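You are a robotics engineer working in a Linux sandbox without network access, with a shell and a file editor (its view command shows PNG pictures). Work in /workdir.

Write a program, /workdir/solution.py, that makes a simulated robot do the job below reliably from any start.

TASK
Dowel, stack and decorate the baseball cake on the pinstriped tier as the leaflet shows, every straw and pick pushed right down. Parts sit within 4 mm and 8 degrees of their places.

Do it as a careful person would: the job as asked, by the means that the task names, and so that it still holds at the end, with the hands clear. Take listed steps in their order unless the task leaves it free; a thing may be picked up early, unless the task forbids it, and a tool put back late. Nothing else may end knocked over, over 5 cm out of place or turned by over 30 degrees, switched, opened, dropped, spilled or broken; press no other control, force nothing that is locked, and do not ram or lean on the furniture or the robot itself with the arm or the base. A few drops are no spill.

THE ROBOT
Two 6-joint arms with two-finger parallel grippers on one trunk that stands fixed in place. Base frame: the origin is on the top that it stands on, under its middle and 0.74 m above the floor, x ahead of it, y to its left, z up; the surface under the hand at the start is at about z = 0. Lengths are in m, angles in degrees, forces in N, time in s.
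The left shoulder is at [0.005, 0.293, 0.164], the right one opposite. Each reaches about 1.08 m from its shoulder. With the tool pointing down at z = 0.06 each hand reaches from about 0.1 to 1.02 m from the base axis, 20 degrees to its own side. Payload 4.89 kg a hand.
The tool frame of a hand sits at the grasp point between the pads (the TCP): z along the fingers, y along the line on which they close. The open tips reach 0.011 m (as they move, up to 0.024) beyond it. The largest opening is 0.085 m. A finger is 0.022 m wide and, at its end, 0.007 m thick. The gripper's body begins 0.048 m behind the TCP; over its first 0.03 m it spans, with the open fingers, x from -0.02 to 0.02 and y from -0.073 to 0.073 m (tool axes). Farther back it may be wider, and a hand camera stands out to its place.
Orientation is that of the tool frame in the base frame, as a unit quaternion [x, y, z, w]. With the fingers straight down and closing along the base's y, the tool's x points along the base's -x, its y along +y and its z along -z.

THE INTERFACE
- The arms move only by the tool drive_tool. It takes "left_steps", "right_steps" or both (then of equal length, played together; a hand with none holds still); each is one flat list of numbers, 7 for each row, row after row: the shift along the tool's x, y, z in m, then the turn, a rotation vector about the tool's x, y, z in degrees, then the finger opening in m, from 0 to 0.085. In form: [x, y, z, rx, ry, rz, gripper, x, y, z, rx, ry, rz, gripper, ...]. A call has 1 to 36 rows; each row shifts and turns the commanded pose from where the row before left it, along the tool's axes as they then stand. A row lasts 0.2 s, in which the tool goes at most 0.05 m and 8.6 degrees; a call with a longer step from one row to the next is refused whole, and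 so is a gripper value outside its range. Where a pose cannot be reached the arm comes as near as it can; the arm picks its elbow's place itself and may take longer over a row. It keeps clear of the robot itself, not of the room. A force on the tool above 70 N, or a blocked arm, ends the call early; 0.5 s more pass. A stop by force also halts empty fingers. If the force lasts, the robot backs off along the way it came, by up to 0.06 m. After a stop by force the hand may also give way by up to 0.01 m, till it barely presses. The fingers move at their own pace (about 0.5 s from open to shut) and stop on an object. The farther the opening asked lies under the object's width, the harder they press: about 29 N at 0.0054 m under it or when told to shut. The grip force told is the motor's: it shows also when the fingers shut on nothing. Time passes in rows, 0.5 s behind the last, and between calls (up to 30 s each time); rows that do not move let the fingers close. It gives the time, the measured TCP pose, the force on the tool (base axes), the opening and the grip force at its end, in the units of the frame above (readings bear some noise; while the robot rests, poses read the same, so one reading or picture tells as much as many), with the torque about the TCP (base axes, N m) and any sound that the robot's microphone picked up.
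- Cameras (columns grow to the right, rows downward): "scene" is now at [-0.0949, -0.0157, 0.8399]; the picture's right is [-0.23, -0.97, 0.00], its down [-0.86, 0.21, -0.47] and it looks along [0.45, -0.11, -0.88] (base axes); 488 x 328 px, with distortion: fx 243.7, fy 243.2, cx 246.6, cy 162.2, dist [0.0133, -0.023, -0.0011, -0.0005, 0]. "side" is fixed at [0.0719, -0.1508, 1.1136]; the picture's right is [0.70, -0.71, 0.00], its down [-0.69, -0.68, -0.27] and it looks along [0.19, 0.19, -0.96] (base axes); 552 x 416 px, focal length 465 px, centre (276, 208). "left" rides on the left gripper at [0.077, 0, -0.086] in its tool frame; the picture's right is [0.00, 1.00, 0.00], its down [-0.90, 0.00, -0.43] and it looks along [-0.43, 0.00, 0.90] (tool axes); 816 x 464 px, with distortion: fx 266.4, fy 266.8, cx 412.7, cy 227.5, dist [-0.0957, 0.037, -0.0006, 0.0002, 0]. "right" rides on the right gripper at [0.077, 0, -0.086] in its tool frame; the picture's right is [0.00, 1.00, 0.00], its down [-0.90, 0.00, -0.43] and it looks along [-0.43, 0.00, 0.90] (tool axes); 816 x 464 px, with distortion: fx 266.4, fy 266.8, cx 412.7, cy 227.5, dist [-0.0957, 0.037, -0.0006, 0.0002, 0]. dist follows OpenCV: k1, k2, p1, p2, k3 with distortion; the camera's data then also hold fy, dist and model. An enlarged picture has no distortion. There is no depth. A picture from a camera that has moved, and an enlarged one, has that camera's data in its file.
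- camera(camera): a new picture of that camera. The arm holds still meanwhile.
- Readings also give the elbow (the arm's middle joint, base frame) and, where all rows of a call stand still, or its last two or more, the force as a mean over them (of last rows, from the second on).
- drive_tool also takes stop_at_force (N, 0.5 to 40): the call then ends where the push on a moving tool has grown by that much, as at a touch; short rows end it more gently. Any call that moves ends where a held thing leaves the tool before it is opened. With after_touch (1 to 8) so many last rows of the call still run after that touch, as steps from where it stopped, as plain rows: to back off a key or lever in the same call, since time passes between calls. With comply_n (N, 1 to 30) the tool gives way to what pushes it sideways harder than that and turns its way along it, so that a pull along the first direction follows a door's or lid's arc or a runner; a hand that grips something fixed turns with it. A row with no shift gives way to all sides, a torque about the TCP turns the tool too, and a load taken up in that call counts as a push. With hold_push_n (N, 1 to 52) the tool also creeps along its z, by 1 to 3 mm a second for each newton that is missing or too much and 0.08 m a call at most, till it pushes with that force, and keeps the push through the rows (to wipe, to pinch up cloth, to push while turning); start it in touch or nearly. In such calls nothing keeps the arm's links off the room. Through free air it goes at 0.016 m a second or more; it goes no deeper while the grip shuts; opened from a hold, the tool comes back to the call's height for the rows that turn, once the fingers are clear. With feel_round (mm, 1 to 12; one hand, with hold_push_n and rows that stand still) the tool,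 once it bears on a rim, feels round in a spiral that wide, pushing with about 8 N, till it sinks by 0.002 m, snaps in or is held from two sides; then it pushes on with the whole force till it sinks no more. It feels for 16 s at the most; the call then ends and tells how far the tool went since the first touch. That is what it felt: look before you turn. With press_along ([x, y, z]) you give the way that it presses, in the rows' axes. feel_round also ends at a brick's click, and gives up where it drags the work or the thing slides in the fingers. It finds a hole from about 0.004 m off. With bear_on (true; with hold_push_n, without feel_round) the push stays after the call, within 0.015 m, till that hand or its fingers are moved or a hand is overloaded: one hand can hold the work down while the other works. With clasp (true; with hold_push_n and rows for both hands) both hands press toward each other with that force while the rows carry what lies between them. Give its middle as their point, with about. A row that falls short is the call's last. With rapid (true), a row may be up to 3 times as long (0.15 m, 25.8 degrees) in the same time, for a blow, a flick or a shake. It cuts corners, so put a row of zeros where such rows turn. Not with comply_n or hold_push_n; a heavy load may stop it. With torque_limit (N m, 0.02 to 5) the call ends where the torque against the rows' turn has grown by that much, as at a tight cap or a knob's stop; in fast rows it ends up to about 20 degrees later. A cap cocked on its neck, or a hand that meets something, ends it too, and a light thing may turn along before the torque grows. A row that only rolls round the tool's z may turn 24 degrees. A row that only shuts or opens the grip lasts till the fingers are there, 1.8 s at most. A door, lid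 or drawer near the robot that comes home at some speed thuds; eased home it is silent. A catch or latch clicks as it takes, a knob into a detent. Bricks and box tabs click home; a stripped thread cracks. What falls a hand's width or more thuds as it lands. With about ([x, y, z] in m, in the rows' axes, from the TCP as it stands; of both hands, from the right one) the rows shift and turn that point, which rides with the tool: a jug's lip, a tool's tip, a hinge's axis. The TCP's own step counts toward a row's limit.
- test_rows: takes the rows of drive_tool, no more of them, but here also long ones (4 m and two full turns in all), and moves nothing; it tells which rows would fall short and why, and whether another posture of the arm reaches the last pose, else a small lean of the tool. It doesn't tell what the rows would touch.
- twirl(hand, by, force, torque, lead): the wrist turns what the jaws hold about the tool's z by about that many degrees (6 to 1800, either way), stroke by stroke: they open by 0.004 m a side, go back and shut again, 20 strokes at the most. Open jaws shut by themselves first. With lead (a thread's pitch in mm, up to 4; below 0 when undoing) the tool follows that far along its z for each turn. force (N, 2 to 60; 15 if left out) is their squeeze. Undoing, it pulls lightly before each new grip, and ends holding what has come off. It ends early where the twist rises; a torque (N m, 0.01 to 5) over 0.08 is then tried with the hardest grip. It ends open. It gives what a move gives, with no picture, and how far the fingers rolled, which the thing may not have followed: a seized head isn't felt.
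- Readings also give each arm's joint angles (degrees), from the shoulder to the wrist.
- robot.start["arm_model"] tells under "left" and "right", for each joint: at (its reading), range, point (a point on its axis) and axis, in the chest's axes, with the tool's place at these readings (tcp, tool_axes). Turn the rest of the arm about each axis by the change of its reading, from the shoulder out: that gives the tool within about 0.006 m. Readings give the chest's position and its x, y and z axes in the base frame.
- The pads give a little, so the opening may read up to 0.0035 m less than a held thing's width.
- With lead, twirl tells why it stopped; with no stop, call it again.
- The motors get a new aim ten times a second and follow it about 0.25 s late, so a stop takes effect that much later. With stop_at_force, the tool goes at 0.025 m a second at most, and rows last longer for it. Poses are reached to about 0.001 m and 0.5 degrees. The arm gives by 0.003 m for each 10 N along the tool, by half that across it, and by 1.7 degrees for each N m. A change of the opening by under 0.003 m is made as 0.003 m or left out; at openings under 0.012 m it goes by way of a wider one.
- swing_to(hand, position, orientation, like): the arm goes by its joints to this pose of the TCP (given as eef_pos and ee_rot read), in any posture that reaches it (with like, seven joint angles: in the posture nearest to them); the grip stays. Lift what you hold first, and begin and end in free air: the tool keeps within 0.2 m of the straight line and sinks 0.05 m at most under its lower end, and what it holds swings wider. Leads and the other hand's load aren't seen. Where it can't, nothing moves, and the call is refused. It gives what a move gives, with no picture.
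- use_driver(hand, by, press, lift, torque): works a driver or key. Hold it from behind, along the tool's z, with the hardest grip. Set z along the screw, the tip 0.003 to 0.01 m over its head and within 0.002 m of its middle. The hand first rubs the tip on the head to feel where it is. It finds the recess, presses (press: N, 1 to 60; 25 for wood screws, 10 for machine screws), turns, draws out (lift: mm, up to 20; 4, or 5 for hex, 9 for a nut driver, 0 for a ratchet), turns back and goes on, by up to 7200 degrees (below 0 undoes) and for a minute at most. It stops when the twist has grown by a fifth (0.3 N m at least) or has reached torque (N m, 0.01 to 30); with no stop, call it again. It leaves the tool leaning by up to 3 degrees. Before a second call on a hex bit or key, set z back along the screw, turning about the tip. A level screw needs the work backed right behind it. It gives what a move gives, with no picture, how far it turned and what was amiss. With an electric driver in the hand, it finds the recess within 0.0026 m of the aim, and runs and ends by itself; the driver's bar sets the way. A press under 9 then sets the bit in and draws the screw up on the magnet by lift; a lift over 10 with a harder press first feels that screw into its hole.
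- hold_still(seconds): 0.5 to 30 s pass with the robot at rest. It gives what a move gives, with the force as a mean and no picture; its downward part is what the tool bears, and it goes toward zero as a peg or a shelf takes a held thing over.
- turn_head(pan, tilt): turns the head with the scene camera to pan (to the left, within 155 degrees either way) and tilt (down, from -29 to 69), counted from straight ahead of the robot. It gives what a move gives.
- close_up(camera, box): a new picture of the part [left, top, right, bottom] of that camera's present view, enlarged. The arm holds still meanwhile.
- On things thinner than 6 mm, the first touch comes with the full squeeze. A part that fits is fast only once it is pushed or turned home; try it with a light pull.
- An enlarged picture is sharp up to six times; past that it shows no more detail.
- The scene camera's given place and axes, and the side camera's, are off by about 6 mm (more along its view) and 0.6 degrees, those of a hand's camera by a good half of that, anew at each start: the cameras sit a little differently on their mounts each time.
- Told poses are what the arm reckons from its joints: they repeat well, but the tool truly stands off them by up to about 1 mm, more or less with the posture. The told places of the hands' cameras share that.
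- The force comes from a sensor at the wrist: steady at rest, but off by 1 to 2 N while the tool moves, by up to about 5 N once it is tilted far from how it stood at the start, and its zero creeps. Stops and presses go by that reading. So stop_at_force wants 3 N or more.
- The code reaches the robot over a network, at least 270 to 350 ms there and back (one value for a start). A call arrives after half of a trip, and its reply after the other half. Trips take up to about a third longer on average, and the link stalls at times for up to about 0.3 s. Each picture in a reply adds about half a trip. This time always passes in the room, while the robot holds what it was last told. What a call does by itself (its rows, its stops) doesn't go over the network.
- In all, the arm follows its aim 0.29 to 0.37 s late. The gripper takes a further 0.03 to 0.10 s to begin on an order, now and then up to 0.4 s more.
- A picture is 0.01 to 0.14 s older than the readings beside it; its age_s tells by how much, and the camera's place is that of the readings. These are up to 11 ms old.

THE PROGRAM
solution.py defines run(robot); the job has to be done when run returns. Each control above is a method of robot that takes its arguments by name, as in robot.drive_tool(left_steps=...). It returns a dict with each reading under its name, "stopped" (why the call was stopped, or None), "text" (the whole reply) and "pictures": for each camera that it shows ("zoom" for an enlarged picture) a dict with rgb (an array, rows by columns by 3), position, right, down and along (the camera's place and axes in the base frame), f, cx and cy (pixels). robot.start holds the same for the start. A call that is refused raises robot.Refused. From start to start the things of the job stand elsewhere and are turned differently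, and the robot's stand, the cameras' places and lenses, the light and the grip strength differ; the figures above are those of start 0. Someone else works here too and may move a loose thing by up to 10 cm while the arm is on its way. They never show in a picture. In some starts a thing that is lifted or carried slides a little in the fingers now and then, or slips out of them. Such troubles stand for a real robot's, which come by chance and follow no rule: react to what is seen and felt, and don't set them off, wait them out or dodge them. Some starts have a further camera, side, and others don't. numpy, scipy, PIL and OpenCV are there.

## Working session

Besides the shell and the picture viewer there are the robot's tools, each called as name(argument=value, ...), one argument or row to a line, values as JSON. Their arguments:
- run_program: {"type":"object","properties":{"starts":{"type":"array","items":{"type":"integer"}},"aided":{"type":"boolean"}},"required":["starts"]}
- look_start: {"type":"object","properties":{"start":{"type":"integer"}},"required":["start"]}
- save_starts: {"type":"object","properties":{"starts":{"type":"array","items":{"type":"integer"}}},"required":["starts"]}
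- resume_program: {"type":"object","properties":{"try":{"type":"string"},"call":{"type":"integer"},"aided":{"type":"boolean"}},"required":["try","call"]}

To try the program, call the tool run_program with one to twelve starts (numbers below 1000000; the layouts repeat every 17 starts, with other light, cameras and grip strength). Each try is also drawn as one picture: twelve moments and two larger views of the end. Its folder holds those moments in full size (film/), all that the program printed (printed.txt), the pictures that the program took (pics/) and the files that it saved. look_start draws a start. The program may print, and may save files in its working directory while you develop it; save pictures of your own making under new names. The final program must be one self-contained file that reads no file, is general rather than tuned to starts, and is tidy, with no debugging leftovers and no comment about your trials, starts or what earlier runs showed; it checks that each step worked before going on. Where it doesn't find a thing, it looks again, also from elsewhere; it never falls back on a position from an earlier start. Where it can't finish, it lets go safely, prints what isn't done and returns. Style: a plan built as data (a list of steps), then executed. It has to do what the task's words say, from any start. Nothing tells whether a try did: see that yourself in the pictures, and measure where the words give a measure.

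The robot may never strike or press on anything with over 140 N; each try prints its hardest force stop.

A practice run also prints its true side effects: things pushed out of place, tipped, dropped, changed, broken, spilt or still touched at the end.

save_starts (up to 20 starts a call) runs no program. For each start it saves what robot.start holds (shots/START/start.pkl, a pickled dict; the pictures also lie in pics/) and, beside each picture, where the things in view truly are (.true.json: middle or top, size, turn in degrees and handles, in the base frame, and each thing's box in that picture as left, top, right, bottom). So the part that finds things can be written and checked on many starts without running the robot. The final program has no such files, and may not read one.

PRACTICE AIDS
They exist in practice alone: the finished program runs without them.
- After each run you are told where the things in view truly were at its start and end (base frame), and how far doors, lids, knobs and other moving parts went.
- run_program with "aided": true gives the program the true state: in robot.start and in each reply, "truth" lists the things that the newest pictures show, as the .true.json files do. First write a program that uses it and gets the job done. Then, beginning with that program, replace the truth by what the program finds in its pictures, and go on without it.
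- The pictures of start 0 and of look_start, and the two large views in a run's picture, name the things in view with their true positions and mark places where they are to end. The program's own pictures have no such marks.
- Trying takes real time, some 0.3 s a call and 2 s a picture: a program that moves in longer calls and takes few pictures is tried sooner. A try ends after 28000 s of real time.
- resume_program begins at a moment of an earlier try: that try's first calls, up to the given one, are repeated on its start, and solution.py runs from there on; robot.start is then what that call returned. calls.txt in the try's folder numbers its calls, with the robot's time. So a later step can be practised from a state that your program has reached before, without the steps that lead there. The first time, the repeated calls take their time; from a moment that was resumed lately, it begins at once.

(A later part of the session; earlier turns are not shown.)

```bash
cd /workdir && cat src/p3_motion.py src/p4_view.py
```

```text
# ---------------------------------------------------------------- moving

def eased(effort):
    """Where the rows end along a path, given the rows that it needs up to each of its points."""
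    count = int(np.ceil(effort[-1])) + 2
    rise = np.arange(1, count + 1)
    speed = np.minimum(np.minimum(rise, rise[::-1]), 3)
    return np.interp(np.cumsum(speed) / speed.sum() * effort[-1], effort,
                     np.linspace(0, 1, len(effort)))


def rotation_between(a, b):
    """The turn from axes a to axes b, as a rotation vector in a's axes (degrees)."""
    return Rotation.from_matrix(np.swapaxes(a, -1, -2) @ b).as_rotvec(degrees=True)


class Hand:
    """One arm with its gripper and camera."""

    def __init__(self, rig, name):
        self.rig, self.name, self.arm = rig, name, Arm(name)
        self.opening = float(np.clip(self.width, 0, 0.085))
        self.load = None
        self.mount = np.zeros(6)
        self.grey = None

    def _read(self, key):
        return np.array(self.rig.state[f'{self.name}_{key}'], float)

    position = property(lambda self: self._read('eef_pos'))
    axes = property(lambda self: Rotation.from_quat(self._read('ee_rot')).as_matrix())
    joints = property(lambda self: np.delete(self._read('joint angles'), 2))
    force = property(lambda self: self._read('wrist_force'))
    width = property(lambda self: float(self._read('grip_width')))
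    squeeze = property(lambda self: float(self._read('grasp_force')))
    partner = property(lambda self: next(h for h in self.rig.hands if h is not self))

    def obstacle(self, joints=None):
        """The arm as balls, for the other arm to avoid."""
        centres, radii, _ = self.arm.body(self.joints if joints is None else joints,
                                          self.opening, self.load)
        return centres.reshape(-1, 3), np.tile(radii, len(centres))

    def space(self, ignore=(), partner=True):
        posts = [p for thing in self.rig.things if thing not in ignore for p in thing.posts()]
        return Space(self.arm, self.rig.room, posts + [self.partner.arm.column()],
                     self.partner.obstacle() if partner else None)

    def straight(self, position, axes=None, step=0.03, start=None):
        """Rows (position, axes, opening) along a straight line."""
        origin, first = start[:2] if start else (self.position, self.axes)
        twist = np.zeros(3) if axes is None else rotation_between(first, axes)
        effort = max(np.linalg.norm(position - origin) / step, np.linalg.norm(twist) / 6, 1e-6)
        return [(origin + share * (position - origin),
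                 first @ Rotation.from_rotvec(share * twist, degrees=True).as_matrix(), self.opening)
                for share in eased(np.array([0, effort]))]

    def along(self, path, pace=1.0):
        """Rows that follow a list of postures."""
        rows = []
        for a, b in zip(path, path[1:]):
            dense = np.linspace(a, b, 120)
            positions, axes = self.arm.poses(dense)
            steps = np.maximum.reduce([
                np.linalg.norm(np.diff(positions, axis=0), axis=1) / 0.045,
                np.linalg.norm(rotation_between(axes[:-1], axes[1:]), axis=1) / 8,
                np.full(119, abs(b - a).max() / 119 / 9 + 1e-9)])
            shares = eased(np.r_[0, np.cumsum(steps)] / pace)
            rows += [(*pose, self.opening) for pose in zip(*self.arm.poses(a + np.outer(shares, b - a)))]
        return rows

    def follow(self, rows, settle=2, **options):
        """Drives through the rows; gives why it stopped early, or None."""
        return self.rig.drive({self: rows + rows[-1:] * settle}, **options)

    def line(self, position, axes=None, step=0.03, **options):
        return self.follow(self.straight(position, axes, step), **options)

    def way_to(self, joints, ignore=(), partner=True):
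        return self.space(ignore, partner).route(self.joints, joints, self.opening, self.load)

    def travel(self, joints, ignore=(), pace=1.0):
        """Goes to a posture by a free way; the other arm makes way if it has to."""
        for _ in range(3):
            path, slack = self.way_to(joints, ignore)
            if slack < -0.003:
                alone, better = self.way_to(joints, ignore, partner=False)
                if better > slack + 0.002:
                    self.partner.make_way(densely(alone)[::-3])
                    path, slack = self.way_to(joints, ignore)
            if path is None:
                raise Trouble(f'no free way for the {self.name} arm')
            stopped = self.follow(self.along(path, pace))
            if stopped:
                raise Trouble(stopped)
            if np.linalg.norm(self.arm.poses(joints)[0][0] - self.position) < 0.004:
                return
        raise Trouble(f'the {self.name} arm falls short of its goal')

    def grip(self, opening):
        self.opening = float(opening)
        return self.follow([(self.position, self.axes, self.opening)], settle=1)

    def rest_postures(self):
        grid = itertools.product(range(-60, 101, 16), (-50, -35, -20, -5, 10), (30, 55, 80, 105, 125))
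        joints = np.array([(q1, q2, q3, q2 + q3, 90, np.clip(self.joints[5], -90, 90))
                           for q1, q2, q3 in grid], float)
        positions = self.arm.poses(joints)[0]
        reach = np.linalg.norm((positions * self.arm.mirror - Arm.SHOULDER)[:, :2], axis=1)
        ahead = Arm.UPPER * np.sin(np.radians(joints[:, 1])) + Arm.FORE * np.sin(np.radians(joints[:, 3]))
        return joints[(positions[:, 2] > 0.38) & (reach > 0.2) & (ahead > 0.04)]

    def make_way(self, postures):
        """Moves clear of these postures of the other arm, if it is in their way."""
        needed = self.partner.obstacle(postures)

        def room_left(joints):
            centres, radii, _ = self.arm.body(joints, self.opening)
            return np.array([gap_between(c, radii, *needed).min() for c in centres])

        now = room_left(self.joints)[0]
        if now > 0.06:
            return
        space, rests = self.space(), self.rest_postures()
        floor = np.minimum(space.gaps(self.joints, self.opening)[0], 0.015) - 0.001
        rests = rests[(space.gaps(rests, self.opening) >= floor).all(1)]
        rests = rests[space.shoulder_gap(self.joints[0], rests[:, 0]) >= min(floor[HOUSING], 0.005)]
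        room = room_left(rests)
        merit = np.minimum(room, 0.06) * 10 + np.minimum(room, 0.15) - abs(rests - self.joints).max(1) * 5e-4
        for index in [i for i in np.argsort(-merit) if room[i] > now + 0.005][:8]:
            path, _ = self.way_to(rests[index])
            if path is not None:
                stopped = self.follow(self.along(path))
                if stopped:
                    raise Trouble(stopped)
                return


class Rig:
    """The robot, its newest readings, and what it knows of the bench."""

    def __init__(self, robot):
        self.robot, self.state = robot, dict(robot.start)
        self.room, self.things = Room(), []
        self.lenses = robot.start['pictures']
        self.left, self.right = self.hands = Hand(self, 'left'), Hand(self, 'right')

    def call(self, control, **arguments):
        try:
            reply = getattr(self.robot, control)(**arguments)
        except self.robot.Refused as refusal:
            raise Trouble(f'{control} refused: {refusal}') from refusal
        self.state.update(reply)
        return reply

    def drive(self, moves, **options):
        """Plays rows of poses for one hand or both; gives why it stopped early, or None."""
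        count, steps = max(map(len, moves.values())), {}
        for hand, rows in moves.items():
            position, axes, steps[hand] = hand.position, hand.axes, []
            for goal, goal_axes, opening in rows + rows[-1:] * (count - len(rows)):
                steps[hand].append([*(axes.T @ (goal - position)),
                                    *rotation_between(axes, goal_axes), opening])
                position, axes = goal, goal_axes
        for first in range(0, count, 36):
            chunk = {f'{hand.name}_steps': np.round(rows[first:first + 36], 6).ravel().tolist()
                     for hand, rows in steps.items()}
            stopped = self.call('drive_tool', **chunk, **options)['stopped']
            if stopped:
                return stopped
        return None

    def all(self, kind, placed=None):
        return [t for t in self.things if t.kind == kind and placed in (None, t.placed)]

    def riders(self, thing):
        """Everything that the thing carries."""
        return [r for t in self.things if t.on is thing for r in (t, *self.riders(t))]

    def shift(self, thing, seen):
        """Notes that the thing, with all that it carries, stands as seen."""
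        old, twist = thing.foot, seen.yaw - thing.yaw
        for moved in (thing, *self.riders(thing)):
            moved.foot = seen.foot + turn('z', twist) @ (moved.foot - old)
            moved.yaw += twist

    def the(self, kind):
        found = self.all(kind)
        if not found:
            raise Trouble(f'the {kind} has not been found')
        return found[0]


# ---------------------------------------------------------------- choosing how to stand

ROUND_YAWS = np.arange(0.0, 360.0, 10.0)
TILTS = (0, -8, 8, -16, 16, -24, 24, -32, 32)


@dataclass
class Visit:
    """An upright stroke of the tool, with what the camera has to see from its top."""
    spot: np.ndarray            # TCP at the lower end
    rise: float
    opening: float
    sights: list                # points that must be in view from the top
    ignore: list = field(default_factory=list)
    onto: Thing = None          # the finger tips may come right down to this thing
    aside: float = 0.0          # the TCP stands this far from the spot toward the camera's side
    unseen: list = ()           # further things that do not count as hiding the sights

    def tcp(self, axes):
        return self.spot + self.aside * unit(axes[..., 0] * [1, 1, 0])

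    def postures(self, arm, axes):
        """Joint angles by orientation and level."""
        levels = self.tcp(axes)[:, None] + np.outer(np.linspace(0, self.rise, 3), UP)
        return arm.solve(levels.reshape(-1, 3), np.repeat(axes, 3, axis=0)).reshape(len(axes), 3, 6)

    def costs(self, hand, axes, partner=True):
        """For each orientation: 0 with room to spare, rising as it gets tight; inf if blocked."""
        joints = self.postures(hand.arm, axes)
        space = hand.space(self.ignore, partner)
        shoulder = space.shoulder_gap(hand.joints[0], joints[:, 0, 0])
        if self.onto:
            space = hand.space([*self.ignore, self.onto], partner)
            space.posts += [(x, y, r, foot, top - 0.016, 0) for x, y, r, foot, top, _ in self.onto.posts()]
        gap = space.gaps(joints.reshape(-1, 6), self.opening).reshape(len(axes), 3, -1).min(1)
        gap[:, HOUSING] = np.minimum(gap[:, HOUSING], shoulder)
        cost = ((np.maximum(0.015 - gap, 0) / 0.005) ** 2).sum(1)
        cost += np.maximum(30 - joints[:, :, 2].min(1), 0) / 10
        cost += np.maximum(abs(joints[:, :, 5]).max(1) - 155, 0) / 10
        cost[(gap < LEAST_GAP + 0.0005).any(1)] = np.inf
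        space = hand.space([*self.ignore, *self.unseen], partner)
        for index in np.flatnonzero(np.isfinite(cost)):
            camera = self.tcp(axes[index]) + self.rise * UP + axes[index] @ CAMERA
            if not in_sight(space, joints[index, -1], camera, self.sights):
                cost[index] += 8
        return np.where(np.isfinite(cost), cost, np.inf)


def in_sight(space, joints, camera, targets):
    """Whether neither a thing nor an arm stands between the camera and the targets."""
    if not len(targets):
        return True
    rays = np.concatenate([np.linspace(camera, target, 24)[2:-2] for target in targets])
    centres, radii, groups = space.arm.body(joints, 0.0)
    arms = [(centres[0, groups <= UPPER_ARM], radii[groups <= UPPER_ARM])]
    arms += [space.other] if space.other is not None else []
    return (gap_to_posts(rays, space.posts).min() > 0.004
            and all(gap_between(rays, 0.0, *balls).min() > 0.005 for balls in arms))


@dataclass
class Stance:
    """How one hand takes a thing and how it sets it down."""
    hand: Hand
    cost: float
    tilt: float
    pick_yaw: float
    place_yaw: float

    pick_axes = property(lambda self: fingers_down(self.pick_yaw, self.tilt))
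    place_axes = property(lambda self: fingers_down(self.place_yaw, self.tilt))


def best_stance(hand, pick, place, yaws, turns, tilts, partner):
    """The cheapest stance; `turns` lists the allowed turns between the two, None for any."""
    best = None
    for tilt in tilts:
        if best and best.cost <= abs(tilt) / 12:
            break
        pick_axes = np.array([fingers_down(yaw, tilt) for yaw in yaws])
        pick_cost = pick.costs(hand, pick_axes, partner)
        if not np.isfinite(pick_cost).any():
            continue
        place_yaws = ROUND_YAWS if turns is None else np.add.outer(turns, yaws).ravel()
        place_axes = np.array([fingers_down(yaw, tilt) for yaw in place_yaws])
        cost = pick_cost[:, None] + place.costs(hand, place_axes, partner) + abs(tilt) / 12
        if turns is not None:
            cost[np.tile(np.eye(len(yaws)) == 0, len(turns))] = np.inf
        rolls = [np.nan_to_num(visit.postures(hand.arm, axes)[:, 0, 5])
                 for visit, axes in ((pick, pick_axes), (place, place_axes))]
        cost += (abs(rolls[0] - hand.joints[5])[:, None] + abs(rolls[0][:, None] - rolls[1])) / 400
        i, j = np.unravel_index(np.argmin(cost), cost.shape)
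        if np.isfinite(cost[i, j]) and (best is None or cost[i, j] < best.cost):
            best = Stance(hand, cost[i, j], tilt, yaws[i], place_yaws[j])
    return best


def choose_stance(hands, pick, place, yaws=ROUND_YAWS, turns=None, tilts=TILTS):
    """Chooses the hand and its stance, and has the other arm make way for it."""
    options = []
    for hand in hands:
        stance = best_stance(hand, pick, place, yaws, turns, tilts, partner=False)
        if stance:
            away = apart(pick.spot, Arm.SHOULDER * hand.arm.mirror)
            options.append((stance.cost + 3 * away, stance))
    found = []
    for _, stance in sorted(options, key=lambda option: option[0]):
        hand = stance.hand
        ends = [visit.postures(hand.arm, axes[None])[0]
                for visit, axes in ((pick, stance.pick_axes), (place, stance.place_axes))]
        hand.partner.make_way(np.concatenate([*ends, np.linspace(ends[0][-1], ends[1][-1], 8),
                                              np.linspace(hand.joints, ends[0][-1], 6)]))
        stance = best_stance(hand, pick, place, yaws, turns, tilts, partner=True)
        if stance:
            return stance
    raise Trouble('no arm can get there')


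# ---------------------------------------------------------------- cameras

CAMERA_AXES = np.array([[0.0, 1.0, 0.0], [-0.902, 0.0, -0.432], [-0.432, 0.0, 0.902]])
CLEAR_RAY = np.array([-np.sin(np.radians(10)), 0.0, np.cos(np.radians(10))])
TONES = np.array([[1 / 3, 1 / 3, 1 / 3], [1, 0, -1], [-0.5, 1, -0.5]], np.float32)
LIGHT, WARM, GREEN = range(3)


class View:
    """A hand camera's picture, with its geometry corrected by what is known of the mount."""

    def __init__(self, picture, hand):
        self.rgb = np.ascontiguousarray(picture['rgb'])
        self.focus = np.array([picture['f'], picture.get('fy', picture['f'])], float)
        self.middle = np.array([picture['cx'], picture['cy']], float)
        self.lens = np.array(picture.get('dist', np.zeros(5)), float)
        self.told = (np.array(picture['position'], float),
                     np.array([picture['right'], picture['down'], picture['along']], float))
        self.tcp, self.name = hand.position, hand.name  # dev
        self.tool, self.grey = hand.axes, hand.grey
        self.remount(hand.mount)

    @cached_property
    def _logs(self):
        return np.log(cv2.GaussianBlur(self.rgb.astype(np.float32), (0, 0), 0.7) + 10) @ TONES.T

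    def measure_grey(self):
        """The tones of the bench, from a wide picture's part that is clear of the fingers."""
        return np.median(self._logs[:len(self.rgb) * 5 // 9], axis=(0, 1))

    @cached_property
    def tones(self):
        """Brightness, warmth and greenness, as log ratios to the bench's grey."""
        return self._logs - self.grey

    def slopes(self, blur):
        """How the tones change to the right and downward, over one blur width."""
        smooth = cv2.GaussianBlur(self.tones * np.float32([1, 1, 1.5]), (0, 0), blur)
        return [slope * blur for slope in np.gradient(smooth, axis=(1, 0))]

    def remount(self, mount):
        """Applies a shift (m) and a turn (rad) of the camera, both in the tool's axes."""
        self.origin = self.told[0] + self.tool @ mount[:3]
        self.axes = self.told[1] @ Rotation.from_rotvec(self.tool @ mount[3:]).as_matrix().T

    def project(self, points):
        local = (np.asarray(points, float) - self.origin) @ self.axes.T
        flat = local[..., :2] / np.maximum(local[..., 2:], 1e-3)
        square = np.minimum((flat ** 2).sum(-1, keepdims=True), 4.0)
        return self.middle + self.focus * flat * (1 + self.lens[0] * square + self.lens[1] * square ** 2)

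    def rays(self, pixels):
        bent = flat = (np.asarray(pixels, float) - self.middle) / self.focus
        for _ in range(8):
            square = (flat ** 2).sum(-1, keepdims=True)
            flat = bent / (1 + self.lens[0] * square + self.lens[1] * square ** 2)
        return flat @ self.axes[:2] + self.axes[2]

    def on_level(self, pixels, z):
        rays = self.rays(pixels)
        return self.origin + rays * (z - self.origin[2]) / rays[..., 2:]

    def pixel_size(self, point):
        return float((point - self.origin) @ self.axes[2] / self.focus[0])

    def holds(self, points, border=2):
        pixels = self.project(points)
        return ((pixels >= border) & (pixels < np.array(self.rgb.shape[1::-1]) - border)).all(-1)

    def clear_of_fingers(self, points):
        local = (points - self.origin) @ self.tool
        return local[..., 0] > -0.66 * local[..., 2]

    def sample(self, image, points):
        """The values of an image of this view where the points appear."""
        pixels = self.project(points).astype(np.float32)
        flat = pixels.reshape(-1, 2)
        table = np.resize(flat, (len(flat) // 1000 + 1, 1000, 2))
        values = cv2.remap(image, table, None, cv2.INTER_LINEAR, borderMode=cv2.BORDER_REPLICATE)
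        return values.reshape(-1, *image.shape[2:])[:len(flat)].reshape(*pixels.shape[:-1], *image.shape[2:])


def picture(hand):
    return View(hand.rig.call('camera', camera=hand.name)['pictures'][hand.name], hand)


def close_up(hand, points, margin):
    """An enlarged picture that holds the points and `margin` metres around them."""
    lens = hand.rig.lenses[hand.name]
    axes = CAMERA_AXES @ hand.axes.T
    wide = View(dict(lens, position=hand.position + hand.axes @ CAMERA,
                     right=axes[0], down=axes[1], along=axes[2]), hand)
    points = np.atleast_2d(points)
    pixels, pad = wide.project(points), margin / wide.pixel_size(points.mean(0))
    low, high = pixels.min(0) - pad, pixels.max(0) + pad
    size = np.array(wide.rgb.shape[1::-1], float)
    box = size * np.clip(((high - low) / size).max(), 1 / 6, 1)
    corner = np.clip((low + high - box) / 2, 0, size - box)
    return zoom(hand, [*corner, *(corner + box)])


def zoom(hand, box):
    reply = hand.rig.call('close_up', camera=hand.name, box=[int(round(v)) for v in box])
    return View(reply['pictures']['zoom'], hand)


def viewpoint(hand, target, distance, yaws, tilts, ignore, partner):
    """The cheapest posture that has the target in the part of the picture clear of the fingers."""
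    best = (np.inf, None)
    for rank, tilt in enumerate(tilts):
        if best[0] <= rank:
            break
        offset = -fingers_down(0, tilt) @ (CAMERA + distance * CLEAR_RAY)
        visit = Visit(target + offset[2] * UP, 0.0, hand.opening, [target], aside=offset[0], unseen=ignore)
        axes = np.array([fingers_down(yaw, tilt) for yaw in yaws])
        joints = visit.postures(hand.arm, axes)[:, 0]
        cost = visit.costs(hand, axes, partner) + rank + np.nan_to_num(abs(joints - hand.joints)).max(1) / 100
        if cost.min() < best[0]:
            best = (cost.min(), joints[cost.argmin()])
    return best


def go_and_look(hands, target, distance, yaws=ROUND_YAWS, tilts=(10, 20, 0, 30, -10, 42, -22), ignore=()):
    """Takes one of the hands to where its camera sees the target; gives that hand."""
    options = [(*viewpoint(hand, target, distance, yaws, tilts, ignore, False), hand) for hand in hands]
    for cost, joints, hand in sorted(
            options, key=lambda o: o[0] + 6 * apart(target, Arm.SHOULDER * o[2].arm.mirror)):
        if np.isfinite(cost):
            hand.partner.make_way(np.linspace(hand.joints, joints, 8))
            cost, joints = viewpoint(hand, target, distance, yaws, tilts, ignore, True)
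        if np.isfinite(cost):
            hand.travel(joints)
            return hand
    raise Trouble('no camera can get there')
```

```bash
cd /workdir && cat src/p5_find.py src/p6_survey.py
```

```text
# ---------------------------------------------------------------- finding things

SURE = {'base': 0.7, 'grass': 0.5, 'ball': 0.65, 'rack': 0.45}
YAW_SEARCH = {'base': (360, 2), 'grass': (120, 4), 'ball': (180, 6), 'rack': (180, 2)}
BORDER = ([(x, y) for x in np.linspace(-0.9, 0.9, 10) for y in (1, -1)]
          + [(x, y) for x in (1, -1) for y in np.linspace(-0.8, 0.8, 6)])


def ramp(value, low, high):
    return np.clip((value - low) / (high - low), 0, 1)


def on_ball(arc, side, outward=0.0):
    """A point by one of the ball's two seams, `arc` degrees from the top toward the front."""
    latitude = np.radians(24 + arc ** 2 / 550) + outward / BALL_RADIUS
    arc = np.radians(arc)
    return BALL_MIDDLE * UP + (BALL_RADIUS + 0.0005) * np.array(
        [np.cos(latitude) * np.sin(arc), side * np.sin(latitude), np.cos(latitude) * np.cos(arc)])


def dark_spots(view, point, size):
    """How much darker each pixel is than the surroundings of a spot of this size."""
    pixels = size / view.pixel_size(point)
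    shrink = min(1.0, 15 / pixels)
    light = view.tones[..., LIGHT]
    small = cv2.resize(light, None, fx=shrink, fy=shrink, interpolation=cv2.INTER_AREA)
    kernel = cv2.getStructuringElement(cv2.MORPH_ELLIPSE, (int(pixels * shrink) | 1,) * 2)
    around = cv2.resize(cv2.morphologyEx(small, cv2.MORPH_CLOSE, kernel), light.shape[::-1])
    return ramp(around - light, 0.08, 0.45)


def redness(view, point, blur):
    """How much redder each pixel is than the ball's icing around it."""
    green, pixel = view.tones[..., GREEN], view.pixel_size(point)
    around = cv2.blur(np.clip(green, -0.02, 0.05), (int(0.02 / pixel),) * 2)
    return ramp(around - cv2.GaussianBlur(green, (0, 0), max(blur / pixel - 0.7, 0.3)), 0.005, 0.00006 / blur + 0.01)


def probes(view, kind, middle, stacked):
    """What a thing looks like: (image, heights, points in its frame, weight).

    The least of the image's values at those heights counts, as a mean over the points."""
    light, warm, green = np.moveaxis(view.tones, -1, 0)
    if kind == 'rack':
        wood = ramp(np.hypot(warm, green), 0.15, 0.33) * (warm > -0.2) * (green < 0.45)
        inside, outside = ([(x * (RACK_SIZE[0] / 2 + gap), y * (RACK_SIZE[1] / 2 + gap)) for x, y in BORDER]
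                           for gap in (-0.004, 0.005))
        spine = [(x, 0) for x in np.linspace(-0.08, 0.08, 9)]
        return [(wood, (0, RACK_TOP), inside, 0.7), (wood, (RACK_TOP,), spine, 0.3),
                (wood, (0, RACK_TOP), outside, -0.8)]
    top = TOPS[kind]
    dark = dark_spots(view, middle + top * UP, 0.024)
    if kind == 'grass':
        plain = 1 - ramp(green, 0.25, 0.45) * (1 - dark)
        holes = GRASS_HOLES + ([] if stacked else [np.zeros(3)])
        return [(np.maximum(dark, plain), (top,), holes, 1),
                (plain, (top,), ring(0.05, range(0, 360, 30)), -1),
                (plain, (top,), ring(0.03, (0, 120, 240)) + ring(0.016, range(0, 360, 60)), -1)]
    plain = 1 - ramp(np.hypot(warm - 0.12, green), 0.4, 0.25) * ramp(light, -0.7, -0.4) * (1 - dark)
    if kind == 'base':
        between = ring(0.086, (16, -16, 48, -48, 80, -80, 105, -105, 150, -150, 180))
        found = [(dark, (top,), CANDLE_HOLES + PENNANT_HOLES, 1 if stacked else 0.6),
                 (plain, (top,), between, -1)]
        return found if stacked else found + [(dark, (top,), STRAW_HOLES + [np.zeros(3)], 0.4),
                                              (plain, (top,), ring(0.062, range(0, 360, 30)), -0.5)]
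    red = redness(view, middle + top * UP, 0.002)
    found = [(dark, (top,), [np.zeros(3)], 0.3), (plain, (top,), ring(0.01, range(0, 360, 45)), -0.5)]
    for arc in (5, 16, 27, 38):
        for outward, weight in ((0, 0.175), (0.01, -0.08), (-0.01, -0.08)):
            points = [on_ball(way * arc, side, outward) for way in (1, -1) for side in (1, -1)]
            found.append((red if weight > 0 else np.maximum(red, plain), (points[0][2],), points, weight))
    return found


def search(view, kind, middle, reach, stacked=False, count=1):
    """The best matches for a thing within `reach` of a place, as (score, thing)."""
    step = 0.002
    pad = int(0.115 / step)
    size = (np.broadcast_to(reach, 2) / step).astype(int)
    xs, ys = (step * np.arange(-n - pad, n + pad + 1) for n in size)
    grid = middle + np.stack([*np.meshgrid(xs, ys, indexing='ij'), np.zeros((len(xs), len(ys)))], -1)
    layers = []
    for image, heights, points, weight in probes(view, kind, middle, stacked):
        level = np.min([view.sample(np.float32(image), grid + z * UP) * view.holds(grid + z * UP)
                        for z in heights], axis=0)
        layers.append((cv2.GaussianBlur(level, (0, 0), 0.6) * np.float32(weight / len(points)),
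                       np.array(points)[:, :2]))
    rows, columns = 2 * size + 1
    best, best_yaw = np.full((rows, columns), -np.inf, np.float32), np.zeros((rows, columns))
    for yaw in range(0, *YAW_SEARCH[kind]):
        total = np.zeros((rows, columns), np.float32)
        for level, points in layers:
            for i, j in np.rint(points @ turn('z', yaw)[:2, :2].T / step).astype(int) + pad:
                total += level[i:i + rows, j:j + columns]
        best_yaw[total > best] = yaw
        best = np.maximum(best, total)
    found = []
    for _ in range(count):
        i, j = np.unravel_index(best.argmax(), best.shape)
        found.append((float(best[i, j]), Thing(kind, grid[i + pad, j + pad], best_yaw[i, j])))
        best[max(i - 35, 0):i + 35, max(j - 35, 0):j + 35] = -np.inf
    return found


# ---------------------------------------------------------------- measuring by edges

@dataclass
class Outline:
    """Points on edges of a thing, the edges' directions there, and their weights."""
    points: np.ndarray
    tangents: np.ndarray
    weights: np.ndarray


def joined(*outlines):
    return Outline(*map(np.concatenate, zip(*map(astuple, outlines))))


def arc(centre, radius, angles=range(0, 360, 12), weight=1.0):
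    spokes = np.array(ring(1.0, angles))
    return Outline(centre + radius * spokes, np.cross(UP, spokes), np.full(len(spokes), weight / len(spokes)))


def edge(start, end, count=20, weight=1.0):
    return Outline(np.linspace(start, end, count + 2)[1:-1], np.tile(unit(end - start), (count, 1)),
                   np.full(count, weight / count))


class Edges:
    """Scores outlines against a picture."""

    def __init__(self, view, point, blur):
        self.view = view
        self.slopes = view.slopes(max(blur / view.pixel_size(point), 0.6))

    def score(self, outline, shifts=np.zeros((1, 1, 3))):
        """How well the outline lies on edges (0 to 1) after each set of shifts of its points."""
        view, points = self.view, outline.points + shifts
        along = unit(view.project(outline.points + 1e-4 * outline.tangents) - view.project(outline.points))
        right, down = (view.sample(slope, points) for slope in self.slopes)
        across = np.linalg.norm(right * along[:, 1:] - down * along[:, :1], axis=-1)
        lengthwise = np.linalg.norm(right * along[:, :1] + down * along[:, 1:], axis=-1)
        strength = np.sqrt(np.minimum(across, 0.5)) * 2 * np.maximum(across - lengthwise, 0) / (across + 0.01)
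        return (strength * view.holds(points)) @ outline.weights / outline.weights.sum()

    def slide(self, outline, reach, step, axes=np.eye(3)[:2]):
        """The shift along the axes that fits the outline best, and its score."""
        centre = np.zeros(3)
        for reach, step in ((reach, step), (step, step / 4)):
            ticks = np.arange(-reach, reach + step / 2, step)
            shifts = centre + np.array(list(itertools.product(ticks, repeat=len(axes)))) @ axes
            scores = self.score(outline, shifts[:, None])
            centre = shifts[scores.argmax()]
        return centre, float(scores.max())


def hole_outline(centre, radius):
    return joined(arc(centre, radius + CHAMFER), arc(centre - CHAMFER * UP, radius))


def holes_of(kind):
    """A tier's holes as (place in its frame, radius)."""
    if kind == 'base':
        return ([(hole, WIDE_HOLE) for hole in STRAW_HOLES]
                + [(hole, NARROW_HOLE) for hole in CANDLE_HOLES + PENNANT_HOLES])
    return [(hole, WIDE_HOLE) for hole in GRASS_HOLES] if kind == 'grass' else [(np.zeros(3), NARROW_HOLE)]


def sight_holes(view, tier, reach=0.004):
    """The tier's holes that the picture shows, as (place in its frame, place seen)."""
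    top = TOPS[tier.kind]
    edges, seen = Edges(view, tier.point((0, 0, top)), 0.0003), []
    for local, radius in holes_of(tier.kind):
        expected = tier.point(local, top)
        if view.holds(expected, 10):
            shift, score = edges.slide(hole_outline(expected, radius), reach, 0.0004)
            if score > 0.3:
                seen.append((local, expected + shift))
    return seen


def fit_tier(view, tier, reach=0.004):
    """The tier as the holes in the picture place it, or None; a single hole keeps the yaw."""
    seen = sight_holes(view, tier, reach)
    while len(seen) >= min(3, len(holes_of(tier.kind))):
        local, found = (np.array(points) @ [1, 1j, 0] for points in zip(*seen))
        twist = np.vdot(local - local.mean(), found - found.mean()) or np.exp(1j * np.radians(tier.yaw))
        centres = found - local * twist / abs(twist)
        errors = abs(centres - centres.mean())
        if errors.max() < 0.001:
            foot = np.array([centres.mean().real, centres.mean().imag, tier.foot[2]])
            return replace(tier, foot=foot, yaw=float(np.angle(twist, deg=True)))
        del seen[errors.argmax()]
    return None


def fit_ball_yaw(view, ball):
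    """The ball's yaw, from its stitches: they are chevrons that all point to its back."""
    red = np.float32(redness(view, ball.point((0, 0, BALL_TOP)), 0.0005))
    stitches = np.array([on_ball(-5.0 + 10.55 * index + 1.35 * abs(arm), side, arm * 0.001)
                         for index in range(-3, 5) for side in (1, -1) for arm in (-2.2, -1.2, 1.2, 2.2)])
    yaws = ball.yaw + np.r_[np.arange(-8, 8, 0.5), np.arange(172, 188, 0.5)]
    scores = np.array([view.sample(red, ball.foot + stitches @ turn('z', yaw).T).mean() for yaw in yaws])
    return yaws[scores.argmax()]


def rack_outline(view, rack):
    corners = [rack.point((x * RACK_SIZE[0] / 2, y * RACK_SIZE[1] / 2, 0))
               for x, y in ((1, 1), (-1, 1), (-1, -1), (1, -1), (1, 1))]
    sides = list(zip(corners, corners[1:]))
    return joined(*(edge(a + RACK_TOP * UP, b + RACK_TOP * UP) for a, b in sides),
                  *(edge(a, b) for a, b in sides if np.cross(b - a, view.origin - a)[2] < 0))


def fit_rack(view, rack):
    """The rack as the edges of its top place it."""
    edges, fits = Edges(view, rack.foot, 0.0008), []
    for yaw in rack.yaw + np.arange(-4, 4.1, 0.5):
        shift, score = edges.slide(rack_outline(view, replace(rack, yaw=yaw)), 0.006, 0.001)
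        fits.append((score, yaw, tuple(rack.foot + shift)))
    _, yaw, foot = max(fits)
    return replace(rack, foot=np.array(foot), yaw=yaw)


def colour_of(kind, tones):
    """How well the tones fit the colour of a kind of stick."""
    _, warm, green = np.moveaxis(tones, -1, 0)
    if kind == 'long straw':
        return ramp(warm, 0.25, -0.3)
    if kind in ('short straw', 'red pennant'):
        return ramp(green, -0.08, -0.3) * ramp(warm, *((1.0, 0.7) if kind == 'short straw' else (0.4, 0.7)))
    if kind == 'rod':
        return ramp(abs(warm - 0.45), 0.3, 0.15) * ramp(green, 0.04, 0.07)
    if kind == 'candle':
        return ramp(warm, 0.6, 0.9) * ramp(abs(green - 0.07), 0.2, 0.12)
    return ramp(warm, 0.5, 0.8) * ramp(green, 0.13, 0.28)


def likeness(views, stick):
    """How well the pictures show the stick's colour where the stick would be."""
    points = np.array([stick.point(local) for local in STICKS[stick.kind].coloured])
    points = points + np.array([np.zeros(3)] + ring(0.0025, range(0, 360, 60)))[:, None]
    values = [colour_of(stick.kind, view.sample(view.tones, points)).mean(1).max()
              for view in views if view.holds(points).all()]
    return np.mean(values) if values else 0.0


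def read_rack(views, rack, kinds):
    """Deals the kinds out to the rack's slots by their colours; gives the fit and the sticks."""
    def best(kind, slot):
        yaws = rack.yaw + np.arange(0, STICKS[kind].flat or 1, 90)
        options = [Thing(kind, rack.point(slot, STICKS[kind].racked), yaw, rack) for yaw in yaws]
        return max(((likeness(views, stick), stick) for stick in options), key=lambda pair: pair[0])

    table = {kind: [best(kind, slot) for slot in SLOTS] for kind in set(kinds)}
    scores = np.array([[score for score, _ in table[kind]] for kind in kinds])
    rows, slots = linear_sum_assignment(-scores)
    return scores[rows, slots].mean(), [table[kinds[row]][slot][1] for row, slot in zip(rows, slots)]


def fit_mount(views, base):
    """How a hand's camera sits on its mount, from pictures of the base tier's holes."""
    sightings = []
    for view in views:
        score, tier = search(view, 'base', base.foot, 0.03)[0]
        seen = sight_holes(view, tier) if score > SURE['base'] else []
        if len(seen) >= 5:
            sightings.append((view, np.array([local for local, _ in seen]),
                              view.project([place for _, place in seen])))
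    if len(sightings) < len(views) - 1:
        return None

    def errors(guess):
        tier, out = Thing('base', at_height(guess[6:8], 0), np.degrees(guess[8])), []
        for view, holes, pixels in sightings:
            view.remount(guess[:6])
            places = tier.foot + holes @ turn('z', tier.yaw).T
            out.append((view.on_level(pixels, BASE_TOP) - places)[:, :2].ravel() / 0.0003)
        return np.concatenate(out + [guess[:3] / 0.004, guess[3:6] / 0.006])

    fit = least_squares(errors, np.r_[np.zeros(6), base.foot[:2], np.radians(base.yaw)], x_scale=0.001)
    return fit.x[:6] if np.std(fit.fun[:-6]) < 1.5 else None


def shaft(view, top, radius, low, high, weight):
    """Both sides of an upright cylinder, between two heights counted from `top`."""
    side = radius * unit(np.cross(UP, top - view.origin))
    return joined(*(edge(top + low * UP + way * side, top + high * UP + way * side, 12, weight / 2)
                    for way in (1, -1)))


def head_outline(view, stick):
    """The edges around a stick's upper end."""
    top = stick.point((0, 0, STICKS[stick.kind].length))
    far = heading(top - view.origin) + np.arange(-80, 81, 10)
    if 'straw' in stick.kind:
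        return joined(arc(top, 0.006), arc(top, 0.0052, weight=0.6), shaft(view, top, 0.006, -0.022, 0, 1))
    if stick.kind == 'rod':
        return joined(arc(top, 0.0037, weight=1.5), shaft(view, top, 0.006, -0.04, -0.006, 1))
    if stick.kind == 'candle':
        return joined(arc(top, 0.0045, weight=0.7), arc(top - 0.004 * UP, 0.0064, far),
                      shaft(view, top, 0.0064, -0.026, -0.004, 1))
    if stick.kind != 'star':
        flag = [edge(stick.point((0.004, y, 0.134)), stick.point((0.03, y, 0.127)), 8, 0.2)
                for y in (0.0013, -0.0013)]
        return joined(arc(top, 0.003, weight=1.5), shaft(view, top, 0.003, -0.03, 0, 1), *flag)
    rim = [(radius * np.sin(angle), 0.06 + radius * np.cos(angle))
           for radius, angle in zip((0.022, 0.0095) * 3, np.radians(np.arange(-72, 73, 36)))]
    faces = [[stick.point((x, y, z)) for x, z in rim] for y in (0.004, -0.004)]
    return joined(*(edge(a, b, 6, 2) for a, b in list(zip(*faces))[::2]),
                  *(edge(a, b, 6) for face in faces for a, b in zip(face, face[1:])))


def fit_stick(view, stick, reach=0.008):
    """The stick as its upper end in a close picture places it, and how sure that is."""
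    outline = head_outline(view, stick)
    shift, score = Edges(view, outline.points[0], 0.0003).slide(outline, reach, 0.0004)
    return replace(stick, foot=stick.foot + shift), score


def fit_tip(view, tip, radius, reach=0.006):
    """Where the lower end of a held stick is, taking its height as known; None if it is unclear."""
    edges = Edges(view, tip, 0.0002)
    away = unit(at_height(tip - view.origin, 0))
    side = np.cross(UP, away)
    shift, score = edges.slide(shaft(view, tip, radius, 0.006, 0.024, 1), reach, 0.0002, side[None])
    ticks = np.arange(reach, -reach, -0.0001)
    end = arc(tip + shift, radius, heading(-away) + np.arange(-50, 51, 5))
    scores = edges.score(end, np.outer(ticks, away)[:, None])
    peaks = find_peaks(scores, height=max(0.15, 0.3 * scores.max()), prominence=0.1, distance=8)[0]
    note('tip', round(score, 2), [(round(ticks[i] * 1000, 1), round(scores[i], 2)) for i in peaks], round(shift @ side * 1000, 1))  # dev
    if score < 0.15 or not len(peaks):
        return None
    return tip + shift + ticks[peaks[0]] * away


def fit_hole(view, hole, radius, tip, stem, reach=0.005):
    """Where a hole is that a held stick partly hides; None if it is unclear."""
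    outline = hole_outline(hole, radius)
    rays = view.origin - outline.points
    shaft_points = outline.points + rays / rays[:, 2:] * np.linspace(0, 0.05, 50)[:, None, None] \
        + rays / rays[:, 2:] * (tip[2] - hole[2])
    hidden = (np.linalg.norm((shaft_points - tip)[..., :2], axis=-1) < stem + 0.0005).any(0)
    outline.weights = outline.weights * np.where(hidden, 0.05, 1)
    shift, score = Edges(view, hole, 0.0003).slide(outline, reach, 0.0004)
    note('hole', round(score, 2), (shift[:2] * 1000).round(1), round(hidden.mean(), 2))  # dev
    return hole + shift if score > 0.4 else None


def first_line(views, outline, axis, reach):
    """How far a straight outline goes along an axis till it lies on an edge, or None."""
    ticks = np.arange(0, reach, 0.002)
    shifts = np.outer(ticks, axis)[:, None]
    scores = np.max([Edges(view, outline.points.mean(0) + axis * reach / 2, 0.0015).score(outline, shifts)
                     * view.clear_of_fingers(outline.points + shifts).mean(1) for view in views], axis=0)
    peaks = find_peaks(scores, height=max(0.12, 0.55 * scores.max()))[0]
    note('line', axis, [(round(ticks[i], 3), round(scores[i], 2)) for i in peaks])  # dev
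    return ticks[peaks[0]] if len(peaks) else None


# ---------------------------------------------------------------- the survey

LOOK = {'base': (0.27, 0.125), 'grass': (0.22, 0.075), 'ball': (0.2, 0.06), 'rack': (0.3, 0.125)}
HINT = {'base': 0.7, 'grass': 0.3, 'ball': 0.41, 'rack': 0.5}


def glance(rig):
    """Wide pictures of the bench, for which the hands only rise and tilt."""
    views = [View(rig.lenses[hand.name], hand) for hand in rig.hands]
    moves = {}
    for hand in rig.hands:
        wrist = at_height(hand.position - Arm.TOOL * hand.axes[:, 2], 0.62)
        axes = fingers_down(180, np.clip(100 * (wrist[0] - 0.34), -20, 32))
        joints = hand.arm.solve(wrist + Arm.TOOL * axes[:, 2], axes)[0]
        if np.isfinite(joints).all():
            rows = hand.along([hand.joints, joints])
            moves[hand] = rows + rows[-1:] * 2
    if moves:
        rig.drive(moves)
    for hand in rig.hands:
        view = picture(hand)
        keepv(view, 'glance_' + hand.name)  # dev
        view.grey = hand.grey = view.measure_grey()
        views[rig.hands.index(hand)].grey = hand.grey
        views.append(view)
    return views


def candidates(rig, views, kind):
    """Likely places of a kind of thing in wide pictures, where nothing else is known to stand."""
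    found = [match for view in views for match in
             search(view, kind, np.array([0.38, view.origin[1], 0]), (0.3, 0.46), count=3)]
    taken = [thing for thing in rig.things if thing.kind in TOPS]
    kept = []
    for score, thing in sorted(found, key=lambda match: -match[0]):
        if score > HINT[kind] and all(apart(thing.foot, other.foot) > 0.08 + 0.06 * (other.kind == 'base')
                                      for other in taken + kept):
            kept.append(thing)
    return kept


def add_findings(rig, views):
    """Adds what the pictures show of the things that are not known yet."""
    for kind in ('base', 'grass'):
        if not rig.all(kind):
            rig.things += candidates(rig, views, kind)[:1]
    wanted = [kinds for kinds in RACKS if not rig.all(kinds[0])]
    for rack in candidates(rig, views, 'rack') if wanted else []:
        for kinds in wanted:
            fit, sticks = max((read_rack([view], rack, kinds) for view in views), key=lambda read: read[0])
            if fit > 0.7 and not rig.all(kinds[0]):
                rig.things += [rack, *sticks]
    if not rig.all('ball'):
        rig.things += candidates(rig, views, 'ball')[:1]
    bound_room(rig)


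def bound_room(rig):
    """Counts the bench beyond the things of the job as taken."""
    room, points = rig.room, []
    for thing in rig.things:
        points += [(x + r, y + r) for x, y, r, *_ in thing.posts() if thing.kind != 'ball']
    if points:
        far, left = np.max(points, axis=0)
        room.leaflet_foot, room.neighbour = far + 0.002, left + 0.025
        room.leaflet_end = min(thing.foot[1] for thing in rig.things if thing.kind in TOPS) + 0.08


def missing(rig):
    return [kind for kind in (*TOPS, RACKS[0][0], RACKS[1][0]) if not rig.all(kind)]


def other_viewpoints(rig, around):
    """Wide pictures from one place after another, the nearest first."""
    spots = [np.array([x, y, 0.05]) for x in (0.28, 0.48) for y in np.arange(-0.75, 0.4, 0.22)
             if rig.room.right_wall + 0.1 < y]
    for spot in sorted(spots, key=lambda spot: apart(spot, around)):
        try:
            hand = go_and_look(rig.hands, spot, 0.42, ignore=rig.things)
        except Trouble:
            continue
        yield picture(hand)


def find_wall(rig, views):
    start = min([rig.right.position[1]] + [thing.foot[1] for thing in rig.things]) - 0.03
    gap = first_line(views, edge(np.array([0.2, start, 0]), np.array([0.45, start, 0]), 40),
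                     np.array([0.0, -1.0, 0.0]), 0.45)
    rig.room.right_wall = start - (0.06 if gap is None else gap - 0.015)


def find_leaflet(rig):
    """Moves the limits of the free bench out to the leaflet's foot and its right end."""
    room, base = rig.room, rig.the('base')
    hand = go_and_look(rig.hands, np.array([room.leaflet_foot + 0.03, base.foot[1], 0.03]), 0.4,
                       yaws=np.arange(150.0, 211, 10), ignore=rig.things)
    view = picture(hand)
    keepv(view, 'leaflet')  # dev
    start = np.array([room.leaflet_foot - 0.01, base.foot[1], 0])
    gap = first_line([view], edge(start, start + [0, 0.25, 0], 40), np.array([1.0, 0.0, 0.0]), 0.2)
    if gap is not None:
        room.leaflet_foot = start[0] + gap - 0.003
        start = np.array([start[0] + gap, base.foot[1] - 0.13, 0])
        gap = first_line([view], edge(start, start + [0.035, 0, 0.07], 30), np.array([0.0, 1.0, 0.0]), 0.13)
        room.leaflet_end = start[1] + (gap or 0) - 0.01


def calibrate(hand):
    """Finds how the hand's camera sits, from the base tier's holes as seen from three sides."""
    base, views = hand.rig.the('base'), []
    for yaw, distance, tilts in ((180, 0.33, (0, 10, 20, -10)), (60, 0.22, (20, 10, 30, 0)),
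                                 (300, 0.22, (10, 20, 0, 30))):
        go_and_look([hand], base.top, distance, yaw + np.arange(-40.0, 41, 10), tilts)
        views.append(close_up(hand, base.top, 0.115))
        keepv(views[-1], 'cal_' + hand.name)  # dev
    mount = fit_mount(views, base)
    if mount is None:
        examine([hand], base)
        raise Trouble(f'the {hand.name} camera could not be checked against the base tier')
    hand.mount = mount
    note('mount', hand.name, (mount[:3] * 1000).round(1), np.degrees(mount[3:]).round(2))  # dev


def measure(rig, view, thing, reach):
    """The thing as a picture places it within `reach` of where it was, or None."""
    stacked = any(rider.kind in TOPS for rider in rig.riders(thing))
    score, seen = search(view, thing.kind, thing.foot, reach, stacked)[0]
    note('measure', thing.kind, round(score, 2), ((seen.foot - thing.foot)[:2] * 1000).round())  # dev
    if score < SURE[thing.kind]:
        return None
    seen.yaw = thing.yaw + wrap(seen.yaw - thing.yaw, YAW_SEARCH[thing.kind][0])
    if thing.kind == 'rack':
        return fit_rack(view, seen)
    seen = fit_tier(view, seen)
    if seen and thing.kind == 'ball':
        seen.yaw = fit_ball_yaw(view, seen)
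    return seen


def relocate(rig, thing, hand):
    """Looks for a thing that is not where it was: from here, then from elsewhere."""
    views = itertools.chain([picture(hand)], other_viewpoints(rig, thing.foot))
    stacked = any(rider.kind in TOPS for rider in rig.riders(thing))
    others = [other for other in rig.things if other is not thing and other.on is None]
    for view in itertools.islice(views, 6):
        keepv(view, 'relocate')  # dev
        for score, seen in search(view, thing.kind, thing.foot, 0.2, stacked, count=2):
            if score > HINT[thing.kind] and all(apart(seen.foot, other.foot) > 0.08 for other in others):
                seen.yaw = thing.yaw + wrap(seen.yaw - thing.yaw, YAW_SEARCH[thing.kind][0])
                rig.shift(thing, seen)
                return
    raise Trouble(f'the {thing.kind} cannot be found again')


def examine(hands, thing):
    """Takes a close look at a tier or a rack and notes where it stands; gives the picture."""
    rig, (distance, margin) = hands[0].rig, LOOK[thing.kind]
    for _ in range(3):
        hand = go_and_look(hands, thing.top, distance, ignore=[thing, *rig.riders(thing)])
        view = close_up(hand, thing.top, margin)
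        keepv(view, 'examine_' + thing.kind)  # dev
        seen = measure(rig, view, thing, 0.025)
        if seen:
            rig.shift(thing, seen)
            return view
        relocate(rig, thing, hand)
    raise Trouble(f'the {thing.kind} cannot be made out')


def find_things(rig):
    views = glance(rig)
    add_findings(rig, views)
    find_wall(rig, views[1::2])
    if missing(rig):
        for view in other_viewpoints(rig, rig.right.position):
            add_findings(rig, [view])
            if not missing(rig):
                break
    note('found', *['%s %s %d' % (t.kind, t.foot[:2].round(3), t.yaw) for t in rig.things if t.kind in TOPS])  # dev
    if missing(rig):
        raise Trouble('not found: ' + ', '.join(missing(rig)))


def check_cameras(rig):
    for hand in rig.hands:
        calibrate(hand)


def measure_things(rig):
    for thing in sorted((t for t in rig.things if t.kind in TOPS), key=lambda t: t.foot[1]):
        examine(rig.hands, thing)
    bound_room(rig)
    find_leaflet(rig)
    note('measured', *['%s %s %.1f' % (t.kind, t.foot[:2].round(4), t.yaw) for t in rig.things if t.kind in TOPS], rig.room)  # dev
```

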